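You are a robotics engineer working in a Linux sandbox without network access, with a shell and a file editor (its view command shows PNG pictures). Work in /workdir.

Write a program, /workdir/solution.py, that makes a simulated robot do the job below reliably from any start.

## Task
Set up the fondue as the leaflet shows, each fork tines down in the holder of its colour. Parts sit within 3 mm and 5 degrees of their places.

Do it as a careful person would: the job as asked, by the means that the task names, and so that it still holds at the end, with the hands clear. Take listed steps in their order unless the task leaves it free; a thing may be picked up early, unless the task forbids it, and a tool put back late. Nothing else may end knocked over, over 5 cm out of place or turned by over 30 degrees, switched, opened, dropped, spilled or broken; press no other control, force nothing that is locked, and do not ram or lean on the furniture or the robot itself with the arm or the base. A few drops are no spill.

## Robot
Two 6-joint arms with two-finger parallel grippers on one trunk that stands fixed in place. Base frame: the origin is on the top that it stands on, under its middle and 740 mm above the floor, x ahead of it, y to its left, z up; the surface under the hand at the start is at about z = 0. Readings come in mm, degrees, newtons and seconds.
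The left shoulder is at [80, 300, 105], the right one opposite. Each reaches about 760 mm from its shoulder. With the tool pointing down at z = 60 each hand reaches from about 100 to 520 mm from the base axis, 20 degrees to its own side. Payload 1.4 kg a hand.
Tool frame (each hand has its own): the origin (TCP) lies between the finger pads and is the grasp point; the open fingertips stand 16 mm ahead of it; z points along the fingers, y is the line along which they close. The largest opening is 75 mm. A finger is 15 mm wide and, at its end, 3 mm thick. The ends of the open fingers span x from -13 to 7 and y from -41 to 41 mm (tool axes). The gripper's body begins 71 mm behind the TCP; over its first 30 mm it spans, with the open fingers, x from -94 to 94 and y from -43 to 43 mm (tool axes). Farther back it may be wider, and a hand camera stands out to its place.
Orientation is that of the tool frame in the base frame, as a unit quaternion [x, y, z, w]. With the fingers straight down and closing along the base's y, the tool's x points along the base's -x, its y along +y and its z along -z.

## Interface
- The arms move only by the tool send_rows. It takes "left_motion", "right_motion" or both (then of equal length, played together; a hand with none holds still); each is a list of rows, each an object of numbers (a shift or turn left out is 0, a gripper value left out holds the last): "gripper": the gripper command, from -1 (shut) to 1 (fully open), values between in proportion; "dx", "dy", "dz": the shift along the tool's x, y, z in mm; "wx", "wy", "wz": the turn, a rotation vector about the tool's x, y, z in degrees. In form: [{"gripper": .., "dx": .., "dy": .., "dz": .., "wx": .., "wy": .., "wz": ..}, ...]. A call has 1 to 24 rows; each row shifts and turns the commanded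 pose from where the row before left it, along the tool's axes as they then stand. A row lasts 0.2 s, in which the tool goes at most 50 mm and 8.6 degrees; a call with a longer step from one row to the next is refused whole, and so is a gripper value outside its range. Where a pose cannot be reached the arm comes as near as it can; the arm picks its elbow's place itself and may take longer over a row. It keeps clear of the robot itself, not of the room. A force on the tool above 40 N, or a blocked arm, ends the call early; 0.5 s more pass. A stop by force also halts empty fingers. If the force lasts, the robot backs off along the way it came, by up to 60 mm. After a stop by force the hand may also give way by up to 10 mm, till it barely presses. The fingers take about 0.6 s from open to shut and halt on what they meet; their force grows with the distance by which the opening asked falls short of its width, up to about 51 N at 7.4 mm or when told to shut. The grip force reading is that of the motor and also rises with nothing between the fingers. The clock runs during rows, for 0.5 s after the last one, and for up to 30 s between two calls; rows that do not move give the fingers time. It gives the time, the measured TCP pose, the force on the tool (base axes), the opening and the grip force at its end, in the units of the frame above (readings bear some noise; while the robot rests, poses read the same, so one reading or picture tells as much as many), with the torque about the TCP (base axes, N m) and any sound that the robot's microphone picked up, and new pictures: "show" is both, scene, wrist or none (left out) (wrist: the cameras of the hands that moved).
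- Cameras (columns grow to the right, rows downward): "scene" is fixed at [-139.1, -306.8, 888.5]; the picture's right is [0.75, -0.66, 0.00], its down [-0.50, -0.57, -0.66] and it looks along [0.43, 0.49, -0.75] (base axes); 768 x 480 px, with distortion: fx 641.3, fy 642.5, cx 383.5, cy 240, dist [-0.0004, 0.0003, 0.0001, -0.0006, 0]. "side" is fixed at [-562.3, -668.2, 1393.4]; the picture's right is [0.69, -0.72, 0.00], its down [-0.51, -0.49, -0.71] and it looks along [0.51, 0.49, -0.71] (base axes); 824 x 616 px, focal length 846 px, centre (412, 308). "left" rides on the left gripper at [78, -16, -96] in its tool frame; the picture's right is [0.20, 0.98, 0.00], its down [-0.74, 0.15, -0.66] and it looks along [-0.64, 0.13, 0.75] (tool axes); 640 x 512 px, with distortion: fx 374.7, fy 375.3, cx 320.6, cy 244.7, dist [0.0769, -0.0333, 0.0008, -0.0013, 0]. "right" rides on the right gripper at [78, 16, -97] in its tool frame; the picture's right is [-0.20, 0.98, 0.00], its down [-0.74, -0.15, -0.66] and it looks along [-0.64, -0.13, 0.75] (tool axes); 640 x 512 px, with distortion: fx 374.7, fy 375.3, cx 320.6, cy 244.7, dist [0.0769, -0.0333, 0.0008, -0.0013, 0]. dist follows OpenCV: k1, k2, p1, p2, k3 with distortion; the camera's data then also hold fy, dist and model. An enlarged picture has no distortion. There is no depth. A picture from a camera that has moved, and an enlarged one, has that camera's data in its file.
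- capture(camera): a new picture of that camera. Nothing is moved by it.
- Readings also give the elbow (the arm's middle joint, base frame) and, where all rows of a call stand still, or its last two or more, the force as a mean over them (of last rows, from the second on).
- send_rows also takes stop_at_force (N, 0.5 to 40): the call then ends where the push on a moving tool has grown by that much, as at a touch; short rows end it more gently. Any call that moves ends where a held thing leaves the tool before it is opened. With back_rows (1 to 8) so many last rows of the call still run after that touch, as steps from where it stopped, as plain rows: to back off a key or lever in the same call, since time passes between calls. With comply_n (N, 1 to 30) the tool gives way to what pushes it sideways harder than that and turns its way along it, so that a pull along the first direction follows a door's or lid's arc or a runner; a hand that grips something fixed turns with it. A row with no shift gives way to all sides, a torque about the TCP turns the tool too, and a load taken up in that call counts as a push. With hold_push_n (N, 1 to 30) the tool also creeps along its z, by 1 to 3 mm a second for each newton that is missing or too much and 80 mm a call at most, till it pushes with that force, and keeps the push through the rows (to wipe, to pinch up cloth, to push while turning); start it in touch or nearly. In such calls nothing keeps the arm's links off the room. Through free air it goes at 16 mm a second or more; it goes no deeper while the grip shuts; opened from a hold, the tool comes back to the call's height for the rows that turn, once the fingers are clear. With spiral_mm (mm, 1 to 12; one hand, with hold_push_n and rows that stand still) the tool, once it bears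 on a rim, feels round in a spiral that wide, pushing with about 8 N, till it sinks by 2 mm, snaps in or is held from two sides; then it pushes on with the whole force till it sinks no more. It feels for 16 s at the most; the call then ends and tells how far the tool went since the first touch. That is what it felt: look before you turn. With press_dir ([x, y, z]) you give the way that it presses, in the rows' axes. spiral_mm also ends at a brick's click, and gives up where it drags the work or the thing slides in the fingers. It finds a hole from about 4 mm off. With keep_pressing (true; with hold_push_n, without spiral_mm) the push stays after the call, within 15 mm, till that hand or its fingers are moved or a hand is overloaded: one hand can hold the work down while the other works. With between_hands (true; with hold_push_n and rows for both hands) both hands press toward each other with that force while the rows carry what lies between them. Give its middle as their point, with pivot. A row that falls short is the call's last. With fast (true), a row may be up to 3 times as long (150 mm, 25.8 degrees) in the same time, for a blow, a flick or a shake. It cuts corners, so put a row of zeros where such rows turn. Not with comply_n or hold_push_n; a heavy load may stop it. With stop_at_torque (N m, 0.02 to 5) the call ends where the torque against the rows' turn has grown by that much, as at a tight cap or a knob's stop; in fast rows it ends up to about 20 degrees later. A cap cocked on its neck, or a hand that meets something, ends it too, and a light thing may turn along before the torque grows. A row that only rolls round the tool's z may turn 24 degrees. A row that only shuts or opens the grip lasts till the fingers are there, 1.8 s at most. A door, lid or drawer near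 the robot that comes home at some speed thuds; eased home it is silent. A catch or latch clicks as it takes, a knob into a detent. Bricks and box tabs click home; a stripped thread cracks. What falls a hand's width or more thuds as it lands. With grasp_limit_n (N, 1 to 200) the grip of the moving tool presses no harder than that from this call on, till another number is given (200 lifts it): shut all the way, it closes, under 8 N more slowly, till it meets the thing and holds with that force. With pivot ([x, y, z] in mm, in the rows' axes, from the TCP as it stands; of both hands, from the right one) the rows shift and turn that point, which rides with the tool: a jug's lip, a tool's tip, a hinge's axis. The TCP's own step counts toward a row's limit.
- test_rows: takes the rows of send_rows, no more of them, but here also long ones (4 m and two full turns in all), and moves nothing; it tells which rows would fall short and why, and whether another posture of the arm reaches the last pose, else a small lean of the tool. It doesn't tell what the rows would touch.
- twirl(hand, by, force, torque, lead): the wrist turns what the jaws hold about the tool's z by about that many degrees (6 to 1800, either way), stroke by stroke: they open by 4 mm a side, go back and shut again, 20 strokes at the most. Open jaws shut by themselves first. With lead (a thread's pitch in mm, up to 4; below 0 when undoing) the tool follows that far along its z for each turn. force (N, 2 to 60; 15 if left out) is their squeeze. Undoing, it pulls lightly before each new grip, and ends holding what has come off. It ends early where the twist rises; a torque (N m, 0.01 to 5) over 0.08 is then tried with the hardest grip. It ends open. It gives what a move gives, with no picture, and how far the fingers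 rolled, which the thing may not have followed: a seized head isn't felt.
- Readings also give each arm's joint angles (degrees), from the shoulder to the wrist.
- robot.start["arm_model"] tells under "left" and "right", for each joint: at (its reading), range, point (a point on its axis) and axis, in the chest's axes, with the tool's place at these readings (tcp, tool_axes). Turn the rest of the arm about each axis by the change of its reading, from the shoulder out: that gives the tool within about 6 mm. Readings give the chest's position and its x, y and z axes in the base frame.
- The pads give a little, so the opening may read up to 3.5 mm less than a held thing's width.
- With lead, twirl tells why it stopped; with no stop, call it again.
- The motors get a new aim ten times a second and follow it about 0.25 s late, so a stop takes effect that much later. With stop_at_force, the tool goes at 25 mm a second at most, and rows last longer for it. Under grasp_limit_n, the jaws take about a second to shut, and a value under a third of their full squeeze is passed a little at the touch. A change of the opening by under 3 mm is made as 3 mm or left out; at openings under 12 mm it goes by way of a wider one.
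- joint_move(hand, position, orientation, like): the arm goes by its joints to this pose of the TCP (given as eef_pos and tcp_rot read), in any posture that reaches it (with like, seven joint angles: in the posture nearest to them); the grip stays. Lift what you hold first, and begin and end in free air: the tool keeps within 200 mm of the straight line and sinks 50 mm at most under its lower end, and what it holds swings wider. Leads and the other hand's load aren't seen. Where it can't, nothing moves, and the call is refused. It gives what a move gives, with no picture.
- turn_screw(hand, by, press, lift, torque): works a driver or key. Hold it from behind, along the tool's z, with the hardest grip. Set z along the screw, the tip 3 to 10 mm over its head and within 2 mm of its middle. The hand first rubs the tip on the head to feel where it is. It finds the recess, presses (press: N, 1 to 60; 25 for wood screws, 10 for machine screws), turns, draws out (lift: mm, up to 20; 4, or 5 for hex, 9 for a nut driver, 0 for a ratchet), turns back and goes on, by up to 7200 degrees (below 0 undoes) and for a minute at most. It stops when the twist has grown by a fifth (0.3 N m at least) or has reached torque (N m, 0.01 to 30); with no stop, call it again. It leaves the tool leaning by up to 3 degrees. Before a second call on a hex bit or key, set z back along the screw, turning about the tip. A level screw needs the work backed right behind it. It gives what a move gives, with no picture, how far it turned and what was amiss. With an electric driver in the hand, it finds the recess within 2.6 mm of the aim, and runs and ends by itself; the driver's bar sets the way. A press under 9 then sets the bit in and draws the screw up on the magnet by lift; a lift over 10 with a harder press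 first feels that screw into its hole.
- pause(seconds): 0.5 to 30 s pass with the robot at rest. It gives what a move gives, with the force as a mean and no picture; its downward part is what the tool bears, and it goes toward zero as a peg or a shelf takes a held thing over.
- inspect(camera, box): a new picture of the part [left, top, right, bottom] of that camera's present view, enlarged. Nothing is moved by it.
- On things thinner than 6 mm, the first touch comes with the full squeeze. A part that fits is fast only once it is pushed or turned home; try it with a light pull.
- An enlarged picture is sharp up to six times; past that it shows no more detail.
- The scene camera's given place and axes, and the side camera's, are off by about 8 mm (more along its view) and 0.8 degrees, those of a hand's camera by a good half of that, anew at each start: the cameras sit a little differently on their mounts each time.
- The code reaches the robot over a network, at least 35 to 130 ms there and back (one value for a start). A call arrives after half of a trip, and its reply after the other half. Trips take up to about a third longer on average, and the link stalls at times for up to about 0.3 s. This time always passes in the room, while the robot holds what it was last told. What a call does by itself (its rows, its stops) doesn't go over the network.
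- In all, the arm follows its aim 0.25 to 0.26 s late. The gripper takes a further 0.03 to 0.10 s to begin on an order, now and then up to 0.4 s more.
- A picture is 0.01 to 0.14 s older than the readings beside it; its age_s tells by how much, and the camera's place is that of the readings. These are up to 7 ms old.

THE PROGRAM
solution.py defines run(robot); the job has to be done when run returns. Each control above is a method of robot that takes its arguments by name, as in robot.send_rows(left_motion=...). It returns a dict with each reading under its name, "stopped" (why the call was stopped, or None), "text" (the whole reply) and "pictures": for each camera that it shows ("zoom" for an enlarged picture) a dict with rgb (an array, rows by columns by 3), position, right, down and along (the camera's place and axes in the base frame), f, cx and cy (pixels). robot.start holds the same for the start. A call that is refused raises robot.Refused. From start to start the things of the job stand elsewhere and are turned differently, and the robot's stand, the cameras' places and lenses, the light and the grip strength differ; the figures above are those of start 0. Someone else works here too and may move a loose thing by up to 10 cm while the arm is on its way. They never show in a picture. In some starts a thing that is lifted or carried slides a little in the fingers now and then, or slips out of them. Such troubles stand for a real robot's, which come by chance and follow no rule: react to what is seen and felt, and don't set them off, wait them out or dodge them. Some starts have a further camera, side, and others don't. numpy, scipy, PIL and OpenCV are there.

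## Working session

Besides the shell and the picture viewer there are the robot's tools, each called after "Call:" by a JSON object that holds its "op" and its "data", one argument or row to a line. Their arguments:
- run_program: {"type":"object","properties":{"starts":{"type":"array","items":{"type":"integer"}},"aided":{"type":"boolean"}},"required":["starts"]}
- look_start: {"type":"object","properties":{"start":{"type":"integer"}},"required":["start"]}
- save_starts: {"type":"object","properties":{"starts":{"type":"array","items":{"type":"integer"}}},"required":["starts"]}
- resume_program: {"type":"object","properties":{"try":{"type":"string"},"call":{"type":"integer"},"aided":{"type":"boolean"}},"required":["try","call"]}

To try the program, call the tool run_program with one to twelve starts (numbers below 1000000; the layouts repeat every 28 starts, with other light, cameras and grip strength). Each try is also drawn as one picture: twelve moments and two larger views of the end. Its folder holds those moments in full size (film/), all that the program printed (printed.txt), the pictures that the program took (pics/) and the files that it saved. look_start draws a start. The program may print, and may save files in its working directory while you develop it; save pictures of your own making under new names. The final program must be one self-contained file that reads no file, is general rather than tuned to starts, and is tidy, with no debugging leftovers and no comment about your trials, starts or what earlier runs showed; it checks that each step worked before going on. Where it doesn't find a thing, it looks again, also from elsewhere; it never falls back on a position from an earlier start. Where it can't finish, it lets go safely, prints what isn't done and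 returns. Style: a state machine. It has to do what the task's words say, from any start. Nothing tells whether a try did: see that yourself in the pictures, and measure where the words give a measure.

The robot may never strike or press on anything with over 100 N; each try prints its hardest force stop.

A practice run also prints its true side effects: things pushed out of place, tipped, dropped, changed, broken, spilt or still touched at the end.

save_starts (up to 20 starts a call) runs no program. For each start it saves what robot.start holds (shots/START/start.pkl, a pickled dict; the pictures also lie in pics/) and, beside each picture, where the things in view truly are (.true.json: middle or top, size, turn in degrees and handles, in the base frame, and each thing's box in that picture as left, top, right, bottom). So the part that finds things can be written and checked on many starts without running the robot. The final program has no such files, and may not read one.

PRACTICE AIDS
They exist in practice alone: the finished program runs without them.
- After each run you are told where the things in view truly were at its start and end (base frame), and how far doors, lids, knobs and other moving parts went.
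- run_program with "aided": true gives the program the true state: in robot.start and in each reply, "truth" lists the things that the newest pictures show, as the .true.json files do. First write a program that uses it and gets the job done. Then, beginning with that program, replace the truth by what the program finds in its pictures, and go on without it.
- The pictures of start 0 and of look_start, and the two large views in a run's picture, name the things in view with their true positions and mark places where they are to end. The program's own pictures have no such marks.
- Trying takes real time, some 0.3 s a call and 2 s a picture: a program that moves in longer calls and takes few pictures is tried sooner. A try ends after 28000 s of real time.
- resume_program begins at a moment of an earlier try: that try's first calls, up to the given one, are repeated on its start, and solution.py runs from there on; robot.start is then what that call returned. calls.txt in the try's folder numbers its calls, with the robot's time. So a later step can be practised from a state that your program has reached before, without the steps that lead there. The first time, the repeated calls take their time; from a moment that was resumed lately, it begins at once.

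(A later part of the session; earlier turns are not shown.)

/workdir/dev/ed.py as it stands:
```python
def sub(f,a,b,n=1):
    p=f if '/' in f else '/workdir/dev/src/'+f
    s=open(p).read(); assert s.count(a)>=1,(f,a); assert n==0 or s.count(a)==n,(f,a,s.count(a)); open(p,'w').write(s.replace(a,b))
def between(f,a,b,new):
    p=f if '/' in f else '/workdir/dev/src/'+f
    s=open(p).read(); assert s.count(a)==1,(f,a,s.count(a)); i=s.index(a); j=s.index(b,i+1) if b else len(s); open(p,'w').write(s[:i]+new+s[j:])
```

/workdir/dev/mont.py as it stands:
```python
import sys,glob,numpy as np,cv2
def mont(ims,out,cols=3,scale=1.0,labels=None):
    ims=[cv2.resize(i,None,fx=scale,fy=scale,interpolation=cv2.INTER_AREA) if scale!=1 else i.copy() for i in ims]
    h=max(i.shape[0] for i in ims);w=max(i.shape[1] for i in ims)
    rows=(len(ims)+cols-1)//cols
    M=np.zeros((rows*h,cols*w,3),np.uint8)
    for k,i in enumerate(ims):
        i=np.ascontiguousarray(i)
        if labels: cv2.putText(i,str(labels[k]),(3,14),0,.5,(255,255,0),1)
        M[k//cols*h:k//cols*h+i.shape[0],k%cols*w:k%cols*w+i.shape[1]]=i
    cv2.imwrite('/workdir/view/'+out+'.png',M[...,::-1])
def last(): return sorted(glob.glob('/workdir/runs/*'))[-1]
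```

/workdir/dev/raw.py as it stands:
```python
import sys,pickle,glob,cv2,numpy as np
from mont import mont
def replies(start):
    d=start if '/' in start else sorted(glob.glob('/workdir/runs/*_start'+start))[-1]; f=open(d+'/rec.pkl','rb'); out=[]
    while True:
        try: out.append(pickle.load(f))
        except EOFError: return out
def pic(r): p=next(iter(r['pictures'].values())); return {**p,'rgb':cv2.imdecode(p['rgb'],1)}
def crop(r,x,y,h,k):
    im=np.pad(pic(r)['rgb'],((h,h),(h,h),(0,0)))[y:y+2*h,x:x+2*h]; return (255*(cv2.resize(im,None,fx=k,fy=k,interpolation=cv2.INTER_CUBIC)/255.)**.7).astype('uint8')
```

```bash
cd /workdir/dev; cat lg.py; python lg.py 59 20 290 230 | cut -c1-235
```

```text
import sys,glob,re
# lg.py START from to  (newest run of that start)
d=sorted(glob.glob('/workdir/runs/*_start'+sys.argv[1]))[-1]; a,b=int(sys.argv[2]),int(sys.argv[3]); w=int(sys.argv[4]) if len(sys.argv)>4 else 200
for l in open(d+'/log.txt'):
    try: n=int(l[:4])
    except ValueError: print(l,end=''); continue
    if a<=n<=b and 'moved leaflet' not in l: print(re.sub(r'\[ ','[',re.sub(r' +',' ',l.strip()))[:w])
22 24 SURVEY
26 32 look l gap 10.1 slate 283/0.93 found; burne 100/1.00 found; stand 146/0.94 found; serr [-5.6 9.3 0. ]
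29 40 look l gap 10.1 slate 138/0.91; pot 115/0.88 found; blue 46/0.87 found; yello 45/0.89 found; green 46/0.83 found; white 49/0.86 found; serr [-19.4 3.1 -0. ]
33 54 look r gap 10.1 splas 142/0.89 found; lid 60/0.83 found
37 68 look l gap 10.1 slate 192/0.95; flame 126/0.98 found; serr [-16.7 10.1 0.1]
37 68 PICK burner
37 68 grasp left burner top tilt 40 at [267.9 260.9 25.7] q [-31.1 -8.8 140.1 50.8 -39.2 -91.3]
42 81 look l gap 74.9 slate 227/0.95; burne 248/0.92 [-1.7 1.2 0.9 0.1 -0.1 -0.7]; err [-16.1 5. -0.1] tilt 0.1/0; serr [-16.5 9.1 0.2]
43 83 app l z 44 err [1.7 0.9 -0.2 0.2 -1. 0.1] trim [1.1 0.6 -0.2 0.1 -0.5 0.1] F [0.4 0.7 2.8]
44 84 app l z 44 err [0.6 0.4 1.4 0.2 -0.3 0. ] trim [1.5 0.9 0.8 0.2 -0.6 0.1] F [2.9 -3. 1. ]
45 85 app l z 44 err [-0.4 0.4 1.4 0.1 -0.2 0.1] trim [1.2 1.2 1.7 0.3 -0.7 0.1] F [0.6 -0.2 -0.9]
47 86 look l gap 74.9 slate 203/0.88; burne 260/0.93 [0.7 0.2 0.4 0. -0.1 0.1]; err [-15.8 5. -0.1] tilt 0.1/0; serr [-16.2 8.8 0.2]
48 88 app l z 19 err [-0.6 0.5 -0.4 0. -0.1 -0.1] trim [1.1 1.2 0.5 0.2 -0.7 0. ] F [-0.2 0.4 2.5]
50 89 look l gap 74.9 slate 161/0.82; burne 259/0.88 [-0. 0.2 0.4 0. -0. 1.6]; err [-15.7 4.9 -0. ] tilt 0.1/0; serr [-16.1 8.6 0.2]
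51 91 app l z 17 err [-0.9 1.2 -1.1 0.2 0.2 -0. ] trim [0.9 1.7 0.1 0.3 -0.5 0.1] F [0.5 1.2 3. ]
52 92 app l z 17 err [-0.1 0.6 0.9 0.2 0.2 0. ] trim [0.8 2.1 0.7 0.4 -0.4 0.1] F [1.5 -2. 1.2]
53 92 app l z 17 err [-0.5 -0.3 0.9 0.2 0.3 -0.2] trim [0.5 1.9 1.3 0.5 -0.3 -0. ] F [0.8 -2.3 -1.1]
54 93 app l z 17 err [-0.8 -0.1 0.6 0.2 0.4 -0.2] trim [-0. 1.8 1.7 0.6 -0.1 -0.1] F [-2.3 2.1 -1.1]
55 95 moved fondue burner [289.0, 264.0, 16.0] -> [291.0, 263.0, 16.0] tilt 0 yaw 47.0
55 95 grasped True gap 54.7
58 98 look l gap 54.7 slate 206/0.95; burne 229/0.91 [1. -0.9 0.3 -0.4 0.2 -0.5]; err [-16.4 4.9 -0.1] tilt 0.3/1; serr [-16.2 8.6 0.2]
58 98 PLACE burner
58 98 put left burner at [430.3 260.6 14.3] q [5.4 12.4 115.6 33.6 35.8 57.4]
64 118 look l gap 54.7 slate 546/0.84; burne 232/0.90 [0.2 -0.1 0.1 -0.2 -0.1 0.2]; !splas 25/0.60; err [-15.2 8.8 -0.4] tilt 1.8/2; serr [-16.2 9.1 0.3]; vg 0.65
64 118 outlook r 0.49
67 126 look r gap 10.1 z1.9 d255 e26 slate 520/0.88; burne 131/0.90 [-0.5 0.8 -0.1 0.2 0.1 0. ]; err [-14.8 11.9 0.2] tilt 1.7/2; serr [-15. 12.6 0.3]; vg 0.52
68 127 app l z 35 err [0.1 -1. -2.3 -0.3 0.4 -0.5] trim [0.2 -0.6 -1.6 -0.1 0.2 -0.2] F [-0.3 -1.2 1.4]
69 128 app l z 31 err [-0.1 -0.8 -0.8 -0.1 0. -0.5] trim [0.2 -1.1 -2.2 -0.2 0.2 -0.5] F [-0.6 0.5 1.9]
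70 129 app l z 27 err [-0.3 -0.4 -1.1 0. -0.1 -0.2] trim [-0.1 -1.4 -3. -0.2 0.2 -0.6] F [-1. 0. 2.3]
72 130 look r gap 10.1 z1.9 d261 e30 slate 480/0.89; burne 141/0.95 [-0.1 0.6 0.2 0. 0. 0.5]; err [-15.3 12.8 -0.5] tilt 0.2/0; serr [-15. 12.7 0.3]; vg 0.46
73 130 look l gap 54.7 slate 592/0.80; burne 231/0.88 [0.1 -0.1 -0.1 -0.1 -0.1 -0.1]; err [-15.2 12.7 0.5] tilt 0.3/0; serr [-15. 12.7 0.3]; vg 0.24
74 132 app l z 23 err [0.1 -1. -1. 0. 0.1 -0.1] trim [-0. -2.1 -3.6 -0.2 0.2 -0.7] F [-0.6 0.7 2. ]
75 133 app l z 18 err [0.4 -0.5 1.2 0.1 -0.2 -0.2] trim [0.1 -2.3 -3.2 -0.1 0.2 -0.7] F [-2.3 0. 0.1]
76 134 app l z 14 err [-0.9 0.6 0.2 0.2 -0.2 0.1] trim [-0.2 -2. -3.1 -0.1 0.1 -0.7] F [-1. 1. 1.8]
77 135 app l z 14 err [-0.8 0.8 0.5 0.2 0. 0.1] trim [-0.8 -1.5 -2.7 0. 0.1 -0.6] F [0.3 0.7 2.4]
78 136 app l z 14 err [-1.1 0.9 0.2 0.2 0.2 0.4] trim [-1.5 -0.9 -2.5 0.1 0.2 -0.5] F [-0.4 0. 0.3]
79 136 app l z 14 err [-0.9 0.8 0.2 0.1 0.2 0.4] trim [-2.1 -0.4 -2.4 0.2 0.3 -0.3] F [5.8 0.8 2.5]
81 138 look r gap 10.1 z1.9 d268 e32 slate 470/0.89; burne 107/0.90 [-0.2 0.5 0.3 -0. -0. -0.2]; err [-15.1 12.3 0.4] tilt 0.3/0; serr [-15. 12.7 0.3]; vg 0.51
82 138 look l gap 54.7 slate 570/0.83; burne 198/0.85 [0. -0.1 -0.2 -0.1 -0. -0. ]; err [-14.9 12.3 0.3] tilt 0.4/0; serr [-14.9 12.6 0.4]; vg 0.26
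83 140 release: off goal [0.9 -0.3 -0.1 -0.2 -0.3 -0.3] TRUE [0. 0. 0.] tilt 1
87 145 look r gap 10.1 z1.9 d268 e32 slate 481/0.90; burne 253/0.93 [-0.2 0.1 -0. 0.3 0.3 -0. ]; err [-14.9 12.4 0.3] tilt 0.2/0; serr [-14.9 12.6 0.4]; vg 0.75
88 145 look l gap 67.7 slate 571/0.88; burne 233/0.86 [-0.1 -0.1 -0.1 -0.1 0. 0.5]; !splas 28/0.57; err [-15. 12.3 0.2] tilt 0.1/0; serr [-14.9 12.6 0.4]; vg 0.26
88 145 MISFIT burner 0.25 [0.7 -0.3 -0.1 0.1 0.1 -30.3] abs [0.3 0.7 -0.1] TRUE [0. 0. 0.] tilt 0
88 145 PICK blue fork
89 151 grasp right blue fork across tilt 12 at [365.9 -26.1 30.4] q [42.6 33.1 82.7 57.5 -9.9 -51.6]
94 161 look r gap 28.1 slate 151/0.93; !flame 22/0.23; blue 105/0.90 [0.2 -0.8 0.1 0.1 0. 0. ]; err [-6.1 10.3 0.8] tilt 86.7/87; serr [-14.8 12.8 0.4]; vg 4.06
95 163 app r z 34 err [2. 2.5 -2.3 0.7 -0.2 0.2] trim [1.4 1.7 -1.6 0.3 -0.1 0.1] F [-0.5 0.2 3. ]
96 164 app r z 34 err [1.2 1.7 1.3 0.6 -0.3 0.1] trim [2.2 2.8 -0.7 0.6 -0.3 0.2] F [-6.1 -4.6 -1.2]
97 165 app r z 34 err [-0.3 -0.7 1.4 -0.1 -0.1 -0.1] trim [2. 2.3 0.3 0.6 -0.3 0.1] F [2. 1. 0.8]
98 166 app r z 34 err [-0.4 -1. 1.3 -0.3 -0.1 -0.1] trim [1.7 1.7 1.2 0.5 -0.3 0.1] F [-0.9 -0.2 -0.4]
100 167 look r gap 28.1 slate 122/0.91; blue 111/0.92 [-0.1 -0.2 -0. 0. 0. -0.1]; err [-5.9 10.4 0.8] tilt 86.6/87; serr [-14.8 13. 0.4]; vg 4.05
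101 169 app r z 22 err [0.5 -0.3 -2.2 -0.2 -0.1 0. ] trim [2.1 1.5 -0.4 0.4 -0.4 0.1] F [2. 1.9 1.1]
102 170 app r z 22 err [-0.3 -1.1 -1. -0.4 0.1 -0. ] trim [1.9 0.8 -1. 0.2 -0.3 0.1] F [-0.6 0.4 2.8]
103 170 app r z 22 err [1. -0.1 0.8 -0.2 0. -0.1] trim [2.6 0.7 -0.5 0.1 -0.3 0.1] F [2.5 2.7 0.9]
104 171 app r z 22 err [-1.4 -2.1 -0.5 -0.5 0.3 -0.1] trim [1.6 -0.7 -0.8 -0.1 -0.2 -0. ] F [-5.4 -4.7 -1.5]
106 172 look r gap 28.1 slate 107/0.88; blue 112/0.91 [0.2 -0.4 -0.5 -0.1 -0. -0. ]; err [-5.9 10.3 0.8] tilt 86.6/87; serr [-14.8 12.9 0.4]; vg 4.05
107 174 app r z 18 err [1.9 0.9 0.7 0. -0.2 -0. ] trim [2.9 -0.1 -0.3 -0.1 -0.3 -0. ] F [2. 2.7 1.6]
108 175 app r z 18 err [-0.4 -0.2 -0.5 -0.3 0.2 0.1] trim [2.6 -0.2 -0.7 -0.3 -0.2 0. ] F [-5.4 -4.2 0. ]
109 176 moved blue fondue fork [370.0, -9.0, 15.0] -> [372.0, -9.0, 15.0] tilt 87 yaw 4.0
109 176 grasped True gap 10.1
112 180 look r gap 10.1 slate 51/0.96; blue 56/0.88 [1.6 -0.8 -0.9 -0.5 -0.1 -0.3]; err [-6.1 9.5 0.8] tilt 86.1/87; serr [-14.7 12.9 0.4]; vg 6.85
112 180 PLACE blue fork
112 180 put right blue fork at [378.1 156.1 14.8] q [35.5 60.8 52.9 54.1 -74.5 102.9]
117 196 look r gap 10.1 slate 226/0.95; blue 61/0.93 [0.7 -0.7 -1.4 -0.9 -0.8 0.2]; err [-11.4 12.6 0.5] tilt 1.7/1; serr [-14.7 14.4 0.4]; vg 1.89
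117 196 outlook l 0.76
121 204 look l gap 10.1 z1.7 d265 e56 slate 569/0.93; blue 146/0.90 [0.4 -0.4 -0.4 0.3 0.2 -0.1]; err [-11.1 11.8 0.7] tilt 1.4/1; serr [-14.5 14.5 0.4]; vg 0.72
122 205 app r z 83 err [-0.5 2.9 2.4 0.4 0.3 0.2] trim [-0. 1.6 1.6 0.2 0.2 0.1] F [-1.7 -0.8 0.8]
123 206 app r z 79 err [-2.7 -0.2 -1.4 0.2 0.7 0. ] trim [-1.4 1.4 0.6 0.3 0.5 0.1] F [-11.3 -3.8 -1.2]
124 207 app r z 75 err [3.3 1.3 6.3 0.7 -0.8 0. ] trim [0.2 1.6 5. 0.6 0.1 0.1] F [12.3 4.3 0.1]
126 208 look l gap 10.1 z1.8 d282 e59 slate 504/0.93; blue 141/0.94 [0.6 -0.3 -0.4 0.1 -0. -0.1]; err [-11.9 11.5 1.7] tilt 0.7/1; serr [-14.5 14.6 0.4]; vg 0.74
127 208 look r gap 10.1 slate 275/0.94; blue 50/0.94 [0.1 0.1 0. -0. -0.1 -0. ]; err [-11.7 11.4 1.2] tilt 0.8/1; serr [-14.5 14.4 0.4]; vg 0.53
128 210 app r z 71 err [-0.3 -2.1 -4.4 -0.3 0.2 -0.1] trim [0.2 0.3 1.9 0.5 0.2 0.1] F [-11.3 -4.3 -0.8]
130 213 app r z 83 err [3.2 -0.7 2.1 0.4 -0.7 -0.2] trim [1.7 -0.5 3.4 0.7 -0.1 -0. ] F [5.9 1.4 1.8]
131 213 app r z 79 err [0.1 -0.7 -3.4 -0.1 -0. -0.2] trim [1.8 -0.9 1. 0.7 -0.2 -0.1] F [-3.4 0.2 1.7]
132 214 app r z 75 err [0.2 0. -1.3 -0. -0.3 -0.2] trim [1.6 -0.9 0.1 0.7 -0.3 -0.3] F [-3.5 -0.3 1.7]
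134 216 look l gap 10.1 z1.8 d276 e57 slate 522/0.95; blue 143/0.93 [0.1 -0.1 0.4 -0. 0. -0. ]; err [-11.3 12.2 -0. ] tilt 0.2/0; serr [-14.5 14.4 0.4]; vg 0.69
135 216 look r gap 9.7 slate 244/0.94; blue 51/0.90 [-0. 0.1 -0. -0. -0. -0. ]; err [-11.3 12.3 1. ] tilt 0.2/0; serr [-14.5 14.4 0.4]; vg 0.51
136 218 app r z 71 err [1.3 0.9 3.1 -0.3 -0.7 0.1] trim [1.9 -0. 2.4 0.5 -0.6 -0.2] F [11. 2.6 -0.8]
138 220 app r z 83 err [-1.3 -0.4 -0.7 -0.7 -0.2 0.2] trim [0.8 0.3 1.9 0.2 -0.7 -0.1] F [4. 0.2 1.5]
139 221 app r z 79 err [0.1 -0.6 0.7 -0.5 -0.4 0.1] trim [0.6 0.3 2.5 -0. -0.9 -0. ] F [-1.1 -0.8 -2.1]
140 222 app r z 75 err [0.8 -0.8 -0.1 -0.3 -0.4 0.1] trim [0.7 0. 2.5 -0.2 -1.1 -0. ] F [12.2 2.9 -0.1]
142 223 look l gap 10.1 z1.8 d278 e57 slate 535/0.93; blue 142/0.94 [0.7 -0.9 -0.9 -0.2 -0.1 0. ]; err [-11.3 11.7 0.6] tilt 0.4/0; serr [-14.6 14.5 0.4]; vg 0.69
143 223 look r gap 9.7 slate 241/0.93; blue 48/0.94 [0.1 0.1 0.1 -0. -0.1 -0. ]; err [-11. 11.8 0.4] tilt 0.4/0; serr [-14.6 14.4 0.4]; vg 0.49
144 225 app r z 71 err [1.4 0.5 -0.1 0.1 -0.4 0.1] trim [1.3 0.3 2.5 -0.1 -1.3 0. ] F [9.5 3.1 0.4]
146 228 app r z 83 err [0.3 -1.1 -5.7 -0.3 0.4 -0.1] trim [1.9 -0.2 -1.6 -0.3 -1.1 -0. ] F [-0.2 -0.3 3.2]
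147 228 app r z 79 err [-1. -0.6 -0.5 -0.1 0.1 -0.1] trim [1.3 -0.6 -1.9 -0.3 -1.1 -0.1] F [-11.5 -3.3 -0.7]
148 229 app r z 75 err [-0.1 0.5 -0. 0.2 -0.1 -0.2] trim [1.2 -0.4 -1.9 -0.2 -1.1 -0.2] F [2.6 0.9 2. ]
150 230 look l gap 10.1 z1.8 d278 e58 slate 524/0.94; blue 143/0.92 [0. -0.1 0.3 -0. 0. -0. ]; err [-11.3 12.2 -0.1] tilt 0.1/0; serr [-14.6 14.4 0.4]; vg 0.65
151 230 look r gap 9.7 slate 247/0.93; blue 52/0.88 [0. 0. -0. -0. -0. -0.1]; err [-11.5 12.2 1. ] tilt 0.1/0; serr [-14.6 14.4 0.4]; vg 0.48
152 232 app r z 71 err [0.9 1.9 2.4 0.5 -0.4 -0.2] trim [1.4 0.4 -0.3 0. -1.3 -0.2] F [6.5 2.7 0.3]
154 235 app r z 83 err [-1.8 0.5 2.7 -0. 0.5 0.1] trim [0.7 0.8 1.6 0. -1. -0.2] F [-0.5 -0.3 -1. ]
155 236 app r z 79 err [-2.4 0.9 2.4 -0.1 0.5 0.2] trim [-0.5 1.5 3.2 -0. -0.8 -0.1] F [10.6 3.1 -0.5]
156 237 app r z 75 err [-0.1 -0.6 1.4 0.2 0.2 0. ] trim [-0.4 0.9 4.2 0.1 -0.7 -0.1] F [12.8 2.9 -0.8]
158 238 look l gap 10.1 z1.8 d280 e58 slate 528/0.95; blue 140/0.93 [-0.1 0. -0.5 0. 0. 0. ]; err [-11.5 11.6 0.5] tilt 0.3/0; serr [-14.6 14.4 0.4]; vg 0.64
159 238 look r gap 9.7 slate 247/0.93; blue 50/0.92 [-0. 0. -0. -0. 0. -0.1]; err [-11.5 11.6 0.3] tilt 0.2/0; serr [-14.6 14.4 0.4]; vg 0.46
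160 240 app r z 71 err [1.4 -0. 0.4 0.3 -0.1 0.1] trim [0.5 0.6 4.4 0.2 -0.8 -0. ] F [12. 3.1 0. ]
161 241 SETBACK place Setback the blue fork can't be lined up
161 241 RECOVER blue fork
163 243 PLACE blue fork
164 247 put right blue fork at [378.4 157.4 14.7] q [35.6 61.1 52.2 53.7 -75.5 103.7]
167 249 look r gap 9.7 slate 225/0.95; blue 51/0.94 [0.4 -0.9 -0.4 -0.6 -0.3 0.3]; err [-11.3 12.2 -0.5] tilt 0.9/0; serr [-14.6 14.4 0.4]; vg 1.85
167 249 outlook l 0.70
171 259 look l gap 10.1 z1.7 d258 e64 slate 215/0.95; blue 151/0.90 [-0.4 0.7 0.4 0.7 0.5 -0.2]; err [-10.8 11.7 -0. ] tilt 0.0/0; serr [-14.3 14.2 0.4]; vg 0.60
172 261 app r z 83 err [2.6 1.4 6.7 0.8 -0.9 -0.2] trim [1. 0.3 4.7 0.4 -0.4 -0.1] F [9.7 1.6 -0.2]
173 262 app r z 79 err [0.8 0.2 0.9 0.3 -0.2 -0.2] trim [1.4 0.2 5.3 0.5 -0.6 -0.2] F [-4.4 -1.8 -1. ]
174 263 app r z 75 err [1.1 0.7 1.9 0.3 -0.3 -0.1] trim [1.8 0.3 6.6 0.7 -0.7 -0.3] F [10.3 3.2 -0.1]
176 264 look l gap 10.1 z1.7 d274 e65 slate 251/0.93; blue 142/0.91 [0.1 0.1 -1.2 0. 0.1 0. ]; err [-10.6 11.1 -0.3] tilt 0.3/0; serr [-14.1 14. 0.4]; vg 0.66
177 264 look r gap 9.7 slate 250/0.94; blue 51/0.94 [-0.1 -0.1 0.2 -0.1 -0. 0. ]; err [-10.6 11.2 -0. ] tilt 0.3/0; serr [-14.1 14. 0.4]; vg 0.48
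178 266 app r z 71 err [-0. -0.2 0.9 0.2 -0.3 0.4] trim [1.5 0. 7.3 0.8 -0.9 -0.1] F [10.3 2.6 0.4]
179 267 app r z 66 err [-2.2 -1.9 -5.1 -0.4 0.5 0.1] trim [0.9 -0.6 5.2 0.7 -0.7 -0.1] F [-11.7 -3.2 -0.8]
179 267 SETBACK place Setback the blue fork does not go down
179 267 RECOVER blue fork
182 271 PLACE blue fork
184 278 put right blue fork at [378.8 157.1 14.8] q [35.5 61. 52.3 53.7 -75.3 103.5]
187 281 look r gap 9.7 slate 221/0.95; blue 50/0.98 [0.7 -0.7 -0.3 -0.4 -0.5 0.2]; err [-10.7 11.9 0.2] tilt 1.2/1; serr [-14.1 14. 0.4]; vg 1.75
187 281 outlook l 0.73
190 286 look l gap 10.1 z1.8 d278 e61 slate 612/0.90; blue 142/0.91 [-0.5 0.2 0.3 0.3 0.3 -0.1]; err [-10.6 11.9 0.3] tilt 0.8/1; serr [-14.1 14. 0.4]; vg 0.63
191 288 app r z 83 err [1.1 1.1 1.9 0.8 -0.8 -0.1] trim [0.1 -0. 1.3 0.4 -0.4 -0. ] F [8.5 4.2 0.5]
192 289 app r z 79 err [1.3 1.4 2.7 0.9 -0.8 -0.1] trim [0.2 0.2 3.1 0.8 -0.8 -0.1] F [11.7 4.1 0.6]
193 290 app r z 75 err [-0.1 0.3 1. 0.3 -0.1 0. ] trim [-0. 0.1 3.8 1. -0.8 -0.1] F [12.6 3.7 -0.7]
195 291 look l gap 10.1 z1.8 d290 e62 slate 590/0.92; blue 136/0.94 [-0.1 -0.1 -1. -0. -0. 0. ]; err [-10.7 11.6 0.4] tilt 0.2/0; serr [-14.1 14. 0.4]; vg 0.68
196 291 look r gap 9.7 slate 242/0.93; blue 48/0.98 [0.1 0. 0.1 -0. -0.1 0. ]; err [-10.5 11.6 0.2] tilt 0.2/0; serr [-14.1 14. 0.4]; vg 0.50
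197 293 app r z 71 err [-0.8 -0.3 -1.6 0.1 0.2 -0. ] trim [-0.4 -0.2 2.7 1. -0.8 -0.1] F [9.7 2.6 -0.7]
198 294 app r z 66 err [-0.3 0.2 0.3 0.2 -0. 0.1] trim [-0.5 -0.3 2.8 1.1 -0.8 -0.1] F [12.3 3.8 -0.9]
199 295 app r z 61 err [-0.4 0.4 0.3 0.2 -0.1 0.1] trim [-0.7 -0.2 2.9 1.2 -0.8 -0.1] F [12.3 3.5 -0.6]
200 296 app r z 56 err [0.4 0.5 0.6 0.2 -0.1 0.2] trim [-0.6 -0.1 3.2 1.2 -0.8 -0. ] F [12.9 2.3 -1.5]
201 297 app r z 51 err [-0.4 -0.3 -1.4 0. 0.1 0.2] trim [-0.7 -0.2 2.6 1.2 -0.8 0. ] F [9.7 1. -0.6]
202 298 app r z 46 err [0.6 -0.4 -4.9 -0. -0.1 0.1] trim [-0.5 -0.4 0.7 1.2 -0.8 0.1] F [0.9 -0.7 1.1]
203 299 app r z 37 err [1. -0.5 -3.7 0. -0.2 -0. ] trim [-0.2 -0.6 -0.8 1.2 -0.9 0.1] F [-5.5 -1.9 2. ]
204 300 app r z 28 err [1.3 -0.8 -2.2 0. -0.2 -0.2] trim [0.1 -0.9 -1.7 1.2 -1. 0. ] F [-0.7 0.1 3.1]
205 301 app r z 19 err [0.3 -0.4 -1.7 -0.2 0.2 -0.1] trim [0.4 -1. -2.3 1.1 -0.9 -0. ] F [2.2 0.1 1.5]
206 302 app r z 15 err [-0.4 -0.2 -2. -0.2 0.2 -0.1] trim [0.3 -0.9 -3.1 1.1 -0.8 -0. ] F [-0.7 -0.1 1.8]
207 302 app r z 15 err [-0.5 0.1 0.8 -0.2 0.3 -0.1] trim [0.1 -0.6 -2.5 1. -0.7 -0.1] F [-2.3 -1.4 0.4]
208 303 app r z 15 err [-0.2 -0.1 1.1 -0.5 0.2 -0. ] trim [0.2 -0.2 -1.7 0.7 -0.6 -0.1] F [6.4 1.6 0.5]
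209 304 app r z 15 err [-0.6 -0.1 0.2 -0.5 -0. -0. ] trim [-0.2 0.1 -1.5 0.5 -0.6 -0.1] F [1.8 0.1 -0.2]
211 305 look l gap 10.1 z1.9 d343 e67 slate 561/0.92; blue 88/0.94 [-0.4 0.3 0.1 0. 0.2 0. ]; err [-10.9 11.7 0.2] tilt 0.6/1; serr [-14.1 14. 0.4]; vg 0.85
212 305 look r gap 9.7 slate 320/0.91; blue 50/0.92 [0.3 0. 0.1 0. -0.2 -0. ]; err [-10.9 11.8 0.2] tilt 0.6/1; serr [-14.1 13.9 0.4]; vg 0.57
213 307 app r z 22 err [-0.3 1.1 4.4 -0.2 -1. 0.1] trim [0.2 -0.2 -1.7 0.7 -0.6 -0.1] F [-1.6 -2.2 -4.2]
214 308 app r z 21 err [0.7 1.2 2.4 0. -0.9 0. ] trim [0.2 -0.2 -0.3 0.7 -0.6 -0.1] F [12. 1.5 -1.3]
215 309 app r z 19 err [0.6 1.1 0.7 -0.2 -0.7 0.1] trim [0.2 -0.2 0.1 0.7 -0.6 -0.1] F [13.2 2.2 -0.8]
216 310 app r z 17 err [0.8 1. -0.8 -0.2 -0.7 0.1] trim [0.2 -0.2 -0.4 0.7 -0.6 -0.1] F [8.6 0.8 -0.9]
217 311 app r z 15 err [0.7 0.8 -1.9 -0.2 -0.7 0.1] trim [0.2 -0.2 -1.5 0.7 -0.6 -0.1] F [-3.9 -2.5 -1. ]
218 312 app r z 14 err [0.8 0.9 -0.7 -0.2 -0.6 0.1] trim [0.2 -0.2 -1.5 0.7 -0.6 -0.1] F [6.3 0.5 1.4]
220 313 look l gap 10.1 z1.8 d342 e67 slate 548/0.93; blue 89/0.96 [0.3 -0.8 0.7 -0.4 -0. -0.2]; err [-11. 11.5 1. ] tilt 0.6/1; serr [-14.1 13.9 0.4]; vg 0.84
221 313 look r gap 9.7 slate 318/0.90; blue 51/0.96 [0.3 0.1 -0.1 0.1 -0.2 0.1]; err [-10.7 11.6 0.8] tilt 0.5/1; serr [-14.2 13.9 0.4]; vg 0.55
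221 313 TRIAL blu r across bias -3 lean -0.5 PRE tip [0.8 -1.5 0.5] lean [-0.4 -0.4] vg 0.5 yaw -148/-128.0 TRUE [-2. -2. 0.] tilt 1
224 318 look l gap 10.1 z1.9 d342 e67 slate 542/0.90; blue 84/0.93 [0. 0.1 0. 3.8 3.4 0. ]; err [-11. 11.5 1.6] tilt 4.7/5; serr [-14.1 13.9 0.4]; vg 1.00
225 318 look r gap 35.6 slate 331/0.90; blue 90/0.83 [-0.1 -0. -0.4 -0.1 0.2 -0. ]; err [-10.8 11.5 1.1] tilt 4.9/5; serr [-14.1 13.9 0.4]; vg 0.67
225 318 TRIAL POST tip [0.8 -1.6 0.2] lean [-1.5 4.6] vg 0.7 yaw -148/-128.0 TRUE [3. 3. -1.] tilt 5
225 318 MISFIT blue fork 0.98 [-1.5 0.9 0.2 0.9 5.1 -60.1] abs [-1. -1.5 0.2] TRUE [3. 3. -1.] tilt 5
226 320 app r z 120 err [1.8 -2.9 -0.3 -0. 0.3 -0. ] trim [1.5 -2.2 -1.7 0.7 -0.5 -0.1] F [-11.3 -2.4 1.7]
227 321 app r z 120 err [-2.2 0.5 0.5 -0.1 0.6 0.1] trim [-0. -1.9 -1.4 0.6 -0.2 -0.1] F [-11.7 -1.8 0.7]
230 324 look l gap 10.1 z1.9 d343 e67 slate 588/0.93; blue 92/0.92 [-0.2 0.3 -0.2 0.3 0.2 -0. ]; err [-11. 11.4 0.5] tilt 5.2/5; serr [-14.1 13.9 0.4]; vg 1.77
231 324 look r gap 10.1 slate 337/0.88; blue 58/0.93 [0.7 0.1 0.1 0.1 -0.4 0.1]; err [-10.9 11.4 0.8] tilt 4.9/5; serr [-14.1 13.9 0.4]; vg 0.83
232 326 app r z 18 err [-0.2 1. -0.8 -1.1 -1.4 0.3] trim [-1. -0.7 -1.6 0.3 -0.7 0. ] F [9.9 3.5 -1.5]
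234 327 look l gap 10.1 z1.9 d340 e67 slate 563/0.92; blue 94/0.95 [-0.3 0.6 -0.6 0.2 0.1 0. ]; err [-11.5 11.6 0.5] tilt 1.8/2; serr [-14.1 13.9 0.4]; vg 1.08
235 327 look r gap 10.1 slate 353/0.89; blue 55/0.91 [0.7 0.1 0.1 0.1 -0.4 0. ]; err [-11.3 11.6 0.3] tilt 1.7/2; serr [-14.1 13.8 0.4]; vg 0.67
236 329 app r z 20 err [0.6 -1.1 -3.4 -0.5 -0.7 0.1] trim [-1.2 -0.9 -3.2 0.1 -0.9 0. ] F [-7.5 -2.1 -0.9]
237 330 app r z 22 err [0.6 -0.6 -1.1 -0.3 -0.6 0.1] trim [-1.3 -1. -3.7 -0.1 -1.2 0.1] F [-6.8 -2.2 -0.7]
238 330 app r z 22 err [0.9 0.6 1.2 -0.2 -0.2 -0.3] trim [-1.3 -1. -3.7 -0.1 -1.2 0.1] F [2.7 0.9 -0.9]
239 331 app r z 21 err [0.6 0.6 0.2 -0.1 -0.1 -0.3] trim [-1.3 -1. -3.7 -0.1 -1.2 0.1] F [-5.6 -3.2 -0.7]
240 332 app r z 19 err [1.1 0.3 -0.8 0. -0.1 -0.4] trim [-1.3 -1. -4.1 -0.1 -1.2 0.1] F [4.7 0.5 1.4]
241 333 app r z 17 err [1.4 0.4 -0. -0. 0. -0.4] trim [-1.3 -1. -4.1 -0.1 -1.2 0.1] F [6.5 -0.1 2. ]
242 334 app r z 15 err [1.5 0.4 -1.4 -0. 0.1 -0.5] trim [-1.3 -1. -5. -0.1 -1.2 0.1] F [4.3 0.9 1.8]
243 335 app r z 14 err [1.5 0.2 -0.9 0. 0.1 -0.5] trim [-1.3 -1. -5. -0.1 -1.2 0.1] F [1.9 0.2 1.6]
245 336 look l gap 10.1 z1.8 d342 e67 slate 555/0.93; blue 88/0.94 [1.6 -2.3 0.5 -0.8 -0.4 -0.4]; err [-11.8 11.8 0.6] tilt 2.4/3; serr [-14.1 13.8 0.4]; vg 0.87
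246 336 look r gap 10.1 slate 332/0.92; blue 56/0.93 [0.4 0.2 0.2 0.1 -0.3 0.6]; err [-11.3 11.9 0.7] tilt 2.5/3; serr [-14.1 13.8 0.4]; vg 0.56
246 336 TRIAL blu r across bias -3 lean -1.5 PRE tip [0.6 -0.6 0.5] lean [0.3 -2.6] vg 0.6 yaw -148/-127.0 TRUE [-3. -3. 0.] tilt 3
249 340 look l gap 10.1 z1.9 d343 e67 slate 549/0.92; blue 98/0.93 [-0.2 -0.2 -0.1 -0.1 -0.2 0. ]; err [-11.7 11.7 0.6] tilt 2.7/3; serr [-14.1 13.8 0.4]; vg 0.87
250 340 look r gap 36.0 slate 355/0.90; blue 90/0.87 [0.6 0.2 -0.7 0.1 -0.1 -0.2]; err [-11.3 11.8 0.1] tilt 2.7/3; serr [-14.1 13.8 0.4]; vg 0.51
250 340 TRIAL POST tip [0.3 -0.4 -0.1] lean [0.5 -2.7] vg 0.5 yaw -148/-127.0 TRUE [-3. -3. 0.] tilt 3
250 340 MISFIT blue fork 0.54 [-0.4 0.2 -0.1 -0.8 -2.6 -59.6] abs [-0.2 -0.4 -0.1] TRUE [-3. -3. 0.] tilt 3
251 342 app r z 120 err [1.6 0.8 3.3 0.4 -0.4 0.1] trim [-0.1 -0.4 -2.7 0.2 -1.4 0.1] F [7.9 2.5 -0.5]
252 343 app r z 120 err [0.8 -0.1 1.2 0.1 -0. -0.1] trim [0.4 -0.5 -1.8 0.2 -1.4 0.1] F [-4.4 -2.3 -0.7]
255 346 look l gap 10.1 z1.9 d344 e67 slate 567/0.92; blue 86/0.94 [-0.3 -0.5 -0.6 -0.2 0.1 -0. ]; err [-11.6 11.6 -0.5] tilt 2.8/3; serr [-14.1 13.8 0.4]; vg 1.94
256 346 look r gap 10.1 slate 337/0.93; blue 59/0.93 [0.9 0.4 0.6 0.2 -0.6 -0.1]; err [-11.4 11.7 0.1] tilt 3.0/3; serr [-14.1 13.8 0.4]; vg 0.73
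257 348 app r z 18 err [0.3 -0.2 1.8 1.1 1.2 -0.3] trim [0.7 -1.2 -2. 0.6 -1. 0. ] F [-9.3 -3.4 0.9]
259 349 look l gap 10.1 z1.9 d342 e67 slate 552/0.94; blue 91/0.93 [-0.8 0.1 0.1 -0.1 0.4 -0.1]; err [-11.2 11.8 0.1] tilt 1.3/1; serr [-14.1 13.8 0.4]; vg 1.06
260 349 look r gap 10.1 slate 332/0.92; blue 61/0.92 [0.4 0.1 0.1 0. -0.2 0. ]; err [-11.3 11.8 0.6] tilt 1.5/1; serr [-14.1 13.8 0.4]; vg 0.61
261 351 app r z 20 err [-1.6 0.7 0.8 0.6 0.5 -0.1] trim [0.2 -1.2 -1.6 0.8 -0.8 -0. ] F [-6.7 -2.3 0.5]
262 352 app r z 22 err [-1. 0.8 2.3 0.4 0.3 -0.2] trim [-0.1 -1.1 -0.5 0.9 -0.7 -0.1] F [8.2 2.5 0.2]
263 352 app r z 22 err [-0.8 0.5 2.8 0.5 0.3 -0.1] trim [-0.1 -1.1 -0.5 0.9 -0.7 -0.1] F [8.4 2.7 -0.9]
264 354 app r z 21 err [-0.3 0. 2.7 0. 0.2 -0.1] trim [-0.1 -1.1 1.1 0.9 -0.7 -0.1] F [13. 6. -2.5]
265 354 app r z 19 err [0. -0.2 1.3 -0.3 0.1 -0.2] trim [-0.1 -1.1 1.9 0.9 -0.7 -0.1] F [11.3 4.7 -0.7]
266 355 app r z 17 err [-0.1 -0.3 -0.4 -0.4 0.1 -0.1] trim [-0.1 -1.1 1.6 0.9 -0.7 -0.1] F [-1.6 0.4 -2.5]
267 356 app r z 15 err [-0.1 -0.2 -2.5 -0.3 0.1 -0.2] trim [-0.1 -1.1 0.1 0.9 -0.7 -0.1] F [2.5 2.1 -0.6]
268 357 app r z 14 err [-0.1 -0. -1. -0.4 0.1 -0. ] trim [-0.1 -1.1 0.1 0.9 -0.7 -0.1] F [5.2 2. 1.2]
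270 358 look l gap 10.1 z1.9 d343 e67 slate 566/0.91; blue 91/0.95 [-0.6 0.2 0.2 -0. 0.2 -0. ]; err [-10.7 12. 0.5] tilt 1.3/1; serr [-14.1 13.8 0.4]; vg 0.84
271 358 look r gap 10.1 slate 338/0.89; blue 59/0.92 [0.1 -0. -0.1 0. -0. -0. ]; err [-10.6 12. 0.3] tilt 1.2/1; serr [-14.1 13.8 0.4]; vg 0.58
271 358 TRIAL blu r across bias 1 lean 0.7 PRE tip [0.1 0.4 0.1] lean [0.1 1.2] vg 0.6 yaw -148/-127.0 TRUE [2. 0. 0.] tilt 1
272 360 release: off goal [0.1 -0.4 0.1 1.1 0.5 0.2] TRUE [2. 0. 0.] tilt 1
276 365 look l gap 10.1 z1.9 d344 e67 slate 654/0.91; blue 98/0.95 [-0.2 0.1 -0.3 0.7 1.9 0. ]; err [-11.2 12.2 1. ] tilt 3.0/3; serr [-14.1 13.8 0.4]; vg 1.56
277 365 look r gap 23.8 slate 416/0.93; blue 85/0.94 [0.1 0. -0.3 -0.1 0.1 0.1]; err [-10.9 12.3 0.7] tilt 3.0/3; serr [-14.1 13.9 0.4]; vg 0.67
277 365 MISFIT blue fork 0.60 [-0. -0.3 -0.5 0.3 3.2 -59.7] abs [0.3 -0. -0.5] TRUE [3. 3. -1.] tilt 3
277 365 TRIAL POST tip [0.2 0.2 -0.5] lean [-1.2 2.7] vg 0.7 yaw -148/-127.0 TRUE [3. 3. -1.] tilt 3
277 365 FINISH blue fork
```

```bash
cd /workdir; ls; cd dev; cp -r src old/src_v5; wc -l src/*
```

```text
dev
pics
runs
shots
solution.py
start0
view
  229 src/a_geom.py
  116 src/b_shapes.py
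   85 src/c_belief.py
  196 src/d_see.py
   82 src/e_find.py
  242 src/f_arm.py
   88 src/g_things.py
  190 src/h_room.py
  216 src/i_watch.py
  152 src/j_plan.py
  301 src/k_job.py
 1897 total
```

```bash
cd /workdir; ls -dt */ | head; ls tries 2>/dev/null | tail -20; cat dev/lg.py; cat dev/ex7.py
```

```text
runs/
dev/
view/
shots/
pics/
start0/
import sys,glob,re
# lg.py START from to  (newest run of that start)
d=sorted(glob.glob('/workdir/runs/*_start'+sys.argv[1]))[-1]; a,b=int(sys.argv[2]),int(sys.argv[3]); w=int(sys.argv[4]) if len(sys.argv)>4 else 200
for l in open(d+'/log.txt'):
    try: n=int(l[:4])
    except ValueError: print(l,end=''); continue
    if a<=n<=b and 'moved leaflet' not in l: print(re.sub(r'\[ ','[',re.sub(r' +',' ',l.strip()))[:w])
"""the job, with trials of how a fork stands after a biased release"""
from wrap import *
import wrap as W
class Ex(W.Dev):
    CYCLES=3; only=None; MOST_SETBACKS=5
    def pose_of(s,thing):
        S=s.seat(thing); R=rz(-bearing(thing.world[:3,0]))[:3,:3]; T=s.robot.truth.get(NAMES[thing.name],{})
        return 'tip %s lean %s vg %.1f yaw %.0f/%s %s'%(R@(thing.world[:3,3]-S[:3,3]),(R@(thing.world[:3,2]-S[:3,2]))[:2]/RAD,s.vagueness(thing),bearing(thing.world[:3,0]),T.get('yaw'),s.true_error(thing))
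    def check_held(s,arm,sliding=1.0,witness=None): s.wit=witness; return super().check_held(arm,sliding,witness)
    def release(s,arm,goal,parent):
        thing=arm.held
        if thing not in s.forks or parent is None: return super().release(arm,goal,parent)
        rnd=np.random.default_rng(int(abs(goal[0,3])*1000)); wit=s.wit; grip0=arm.grip
        for cycle in range(s.CYCLES+1):
            side=rnd.choice([-1,1]); bias,lean=[(0,0),(1,.7),(2,0),(2,1),(3,.5),(3,1.5)][rnd.integers(6)]
            G=lambda:W.Log.goal0()@at(0,side*bias,0)@rx(-side*lean)
            for h in (7,6,4,2,0): arm.bring(up(h)@G(),(0,0,.6,0,0,0) if h<7 else 0,stop_at_force=s.TOUCH)
            arm.bring(up(-.5)@G(),0,stop_at_force=s.TOUCH)
            s.check_held(arm,.5,wit); Log.w(' TRIAL',thing.name[:3],arm.name[0],grip0.kind,'bias',side*bias,'lean',side*lean,'PRE',s.pose_of(thing))
            if cycle==s.CYCLES: break
            grip=s.present_grip(arm); s.belief.hand_over(thing,parent); s.belief.loosen(thing.slots,[1,1,.5,2.5,2.5,0]); arm.rest(8,36); arm.held=None; arm.bear(None)
            wit and s.look(wit,thing); s.look(arm); Log.w(' TRIAL POST',s.pose_of(thing))
            if s.vagueness(thing)>3 or s.misfit(thing)>1.5:
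                arm.held=thing; s.withdraw(arm,thing,grip,36); return
            trim=arm.trim; arm.settle(pose(arm.tool.world[:3,:3],(thing.world@grip.pose)[:3,3]),np.zeros(3),1.5,2,stop_at_force=s.TOUCH)
            arm.rest(4,0); arm.held=thing; s.belief.hand_over(thing,arm.tool); arm.bear(thing); s.doubt_grip(arm,np.array([1.5,3,1,2,2,2])); s.check_held(arm,1,wit)
            arm.bring(up(3)@W.Log.goal0(),.5); s.check_held(arm,1,wit); arm.bring(up(5)@W.Log.goal0(),.5); arm.bring(up(7)@W.Log.goal0(),.5)
        super().release(arm,goal,parent)
    def put(s,arm,goal,*a): W.Log.goal0=goal; return super().put(arm,goal,*a)
    def verify(s,thing,*a):
        try: super().verify(thing,*a)
        finally:
            if thing in s.forks: Log.w(' TRIAL POST' if s.state=='place' else ' TRIAL END',s.pose_of(thing))
    def give_up(s):
        t=s.thing; r=super().give_up(); s.skips=getattr(s,'skips',0)+1
        for x in (s.stack if t in s.stack else [t]): x.placed=True
        s.broken=True
        return s.choose if s.skips<3 and not any(a.held for a in s.arms) else None
    broken=False
    def review(s): return s.finish if s.broken or s.only else super().review()
    def survey(s):
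        r=super().survey()
        for t in s.things:
            if s.only and t.name not in s.only: t.placed=True
        return r
def run(robot): W.run(robot,Ex)
def smoke(robot): Ex.only=('burner','blue fork'); Ex.CYCLES=2; W.run(robot,Ex)
```

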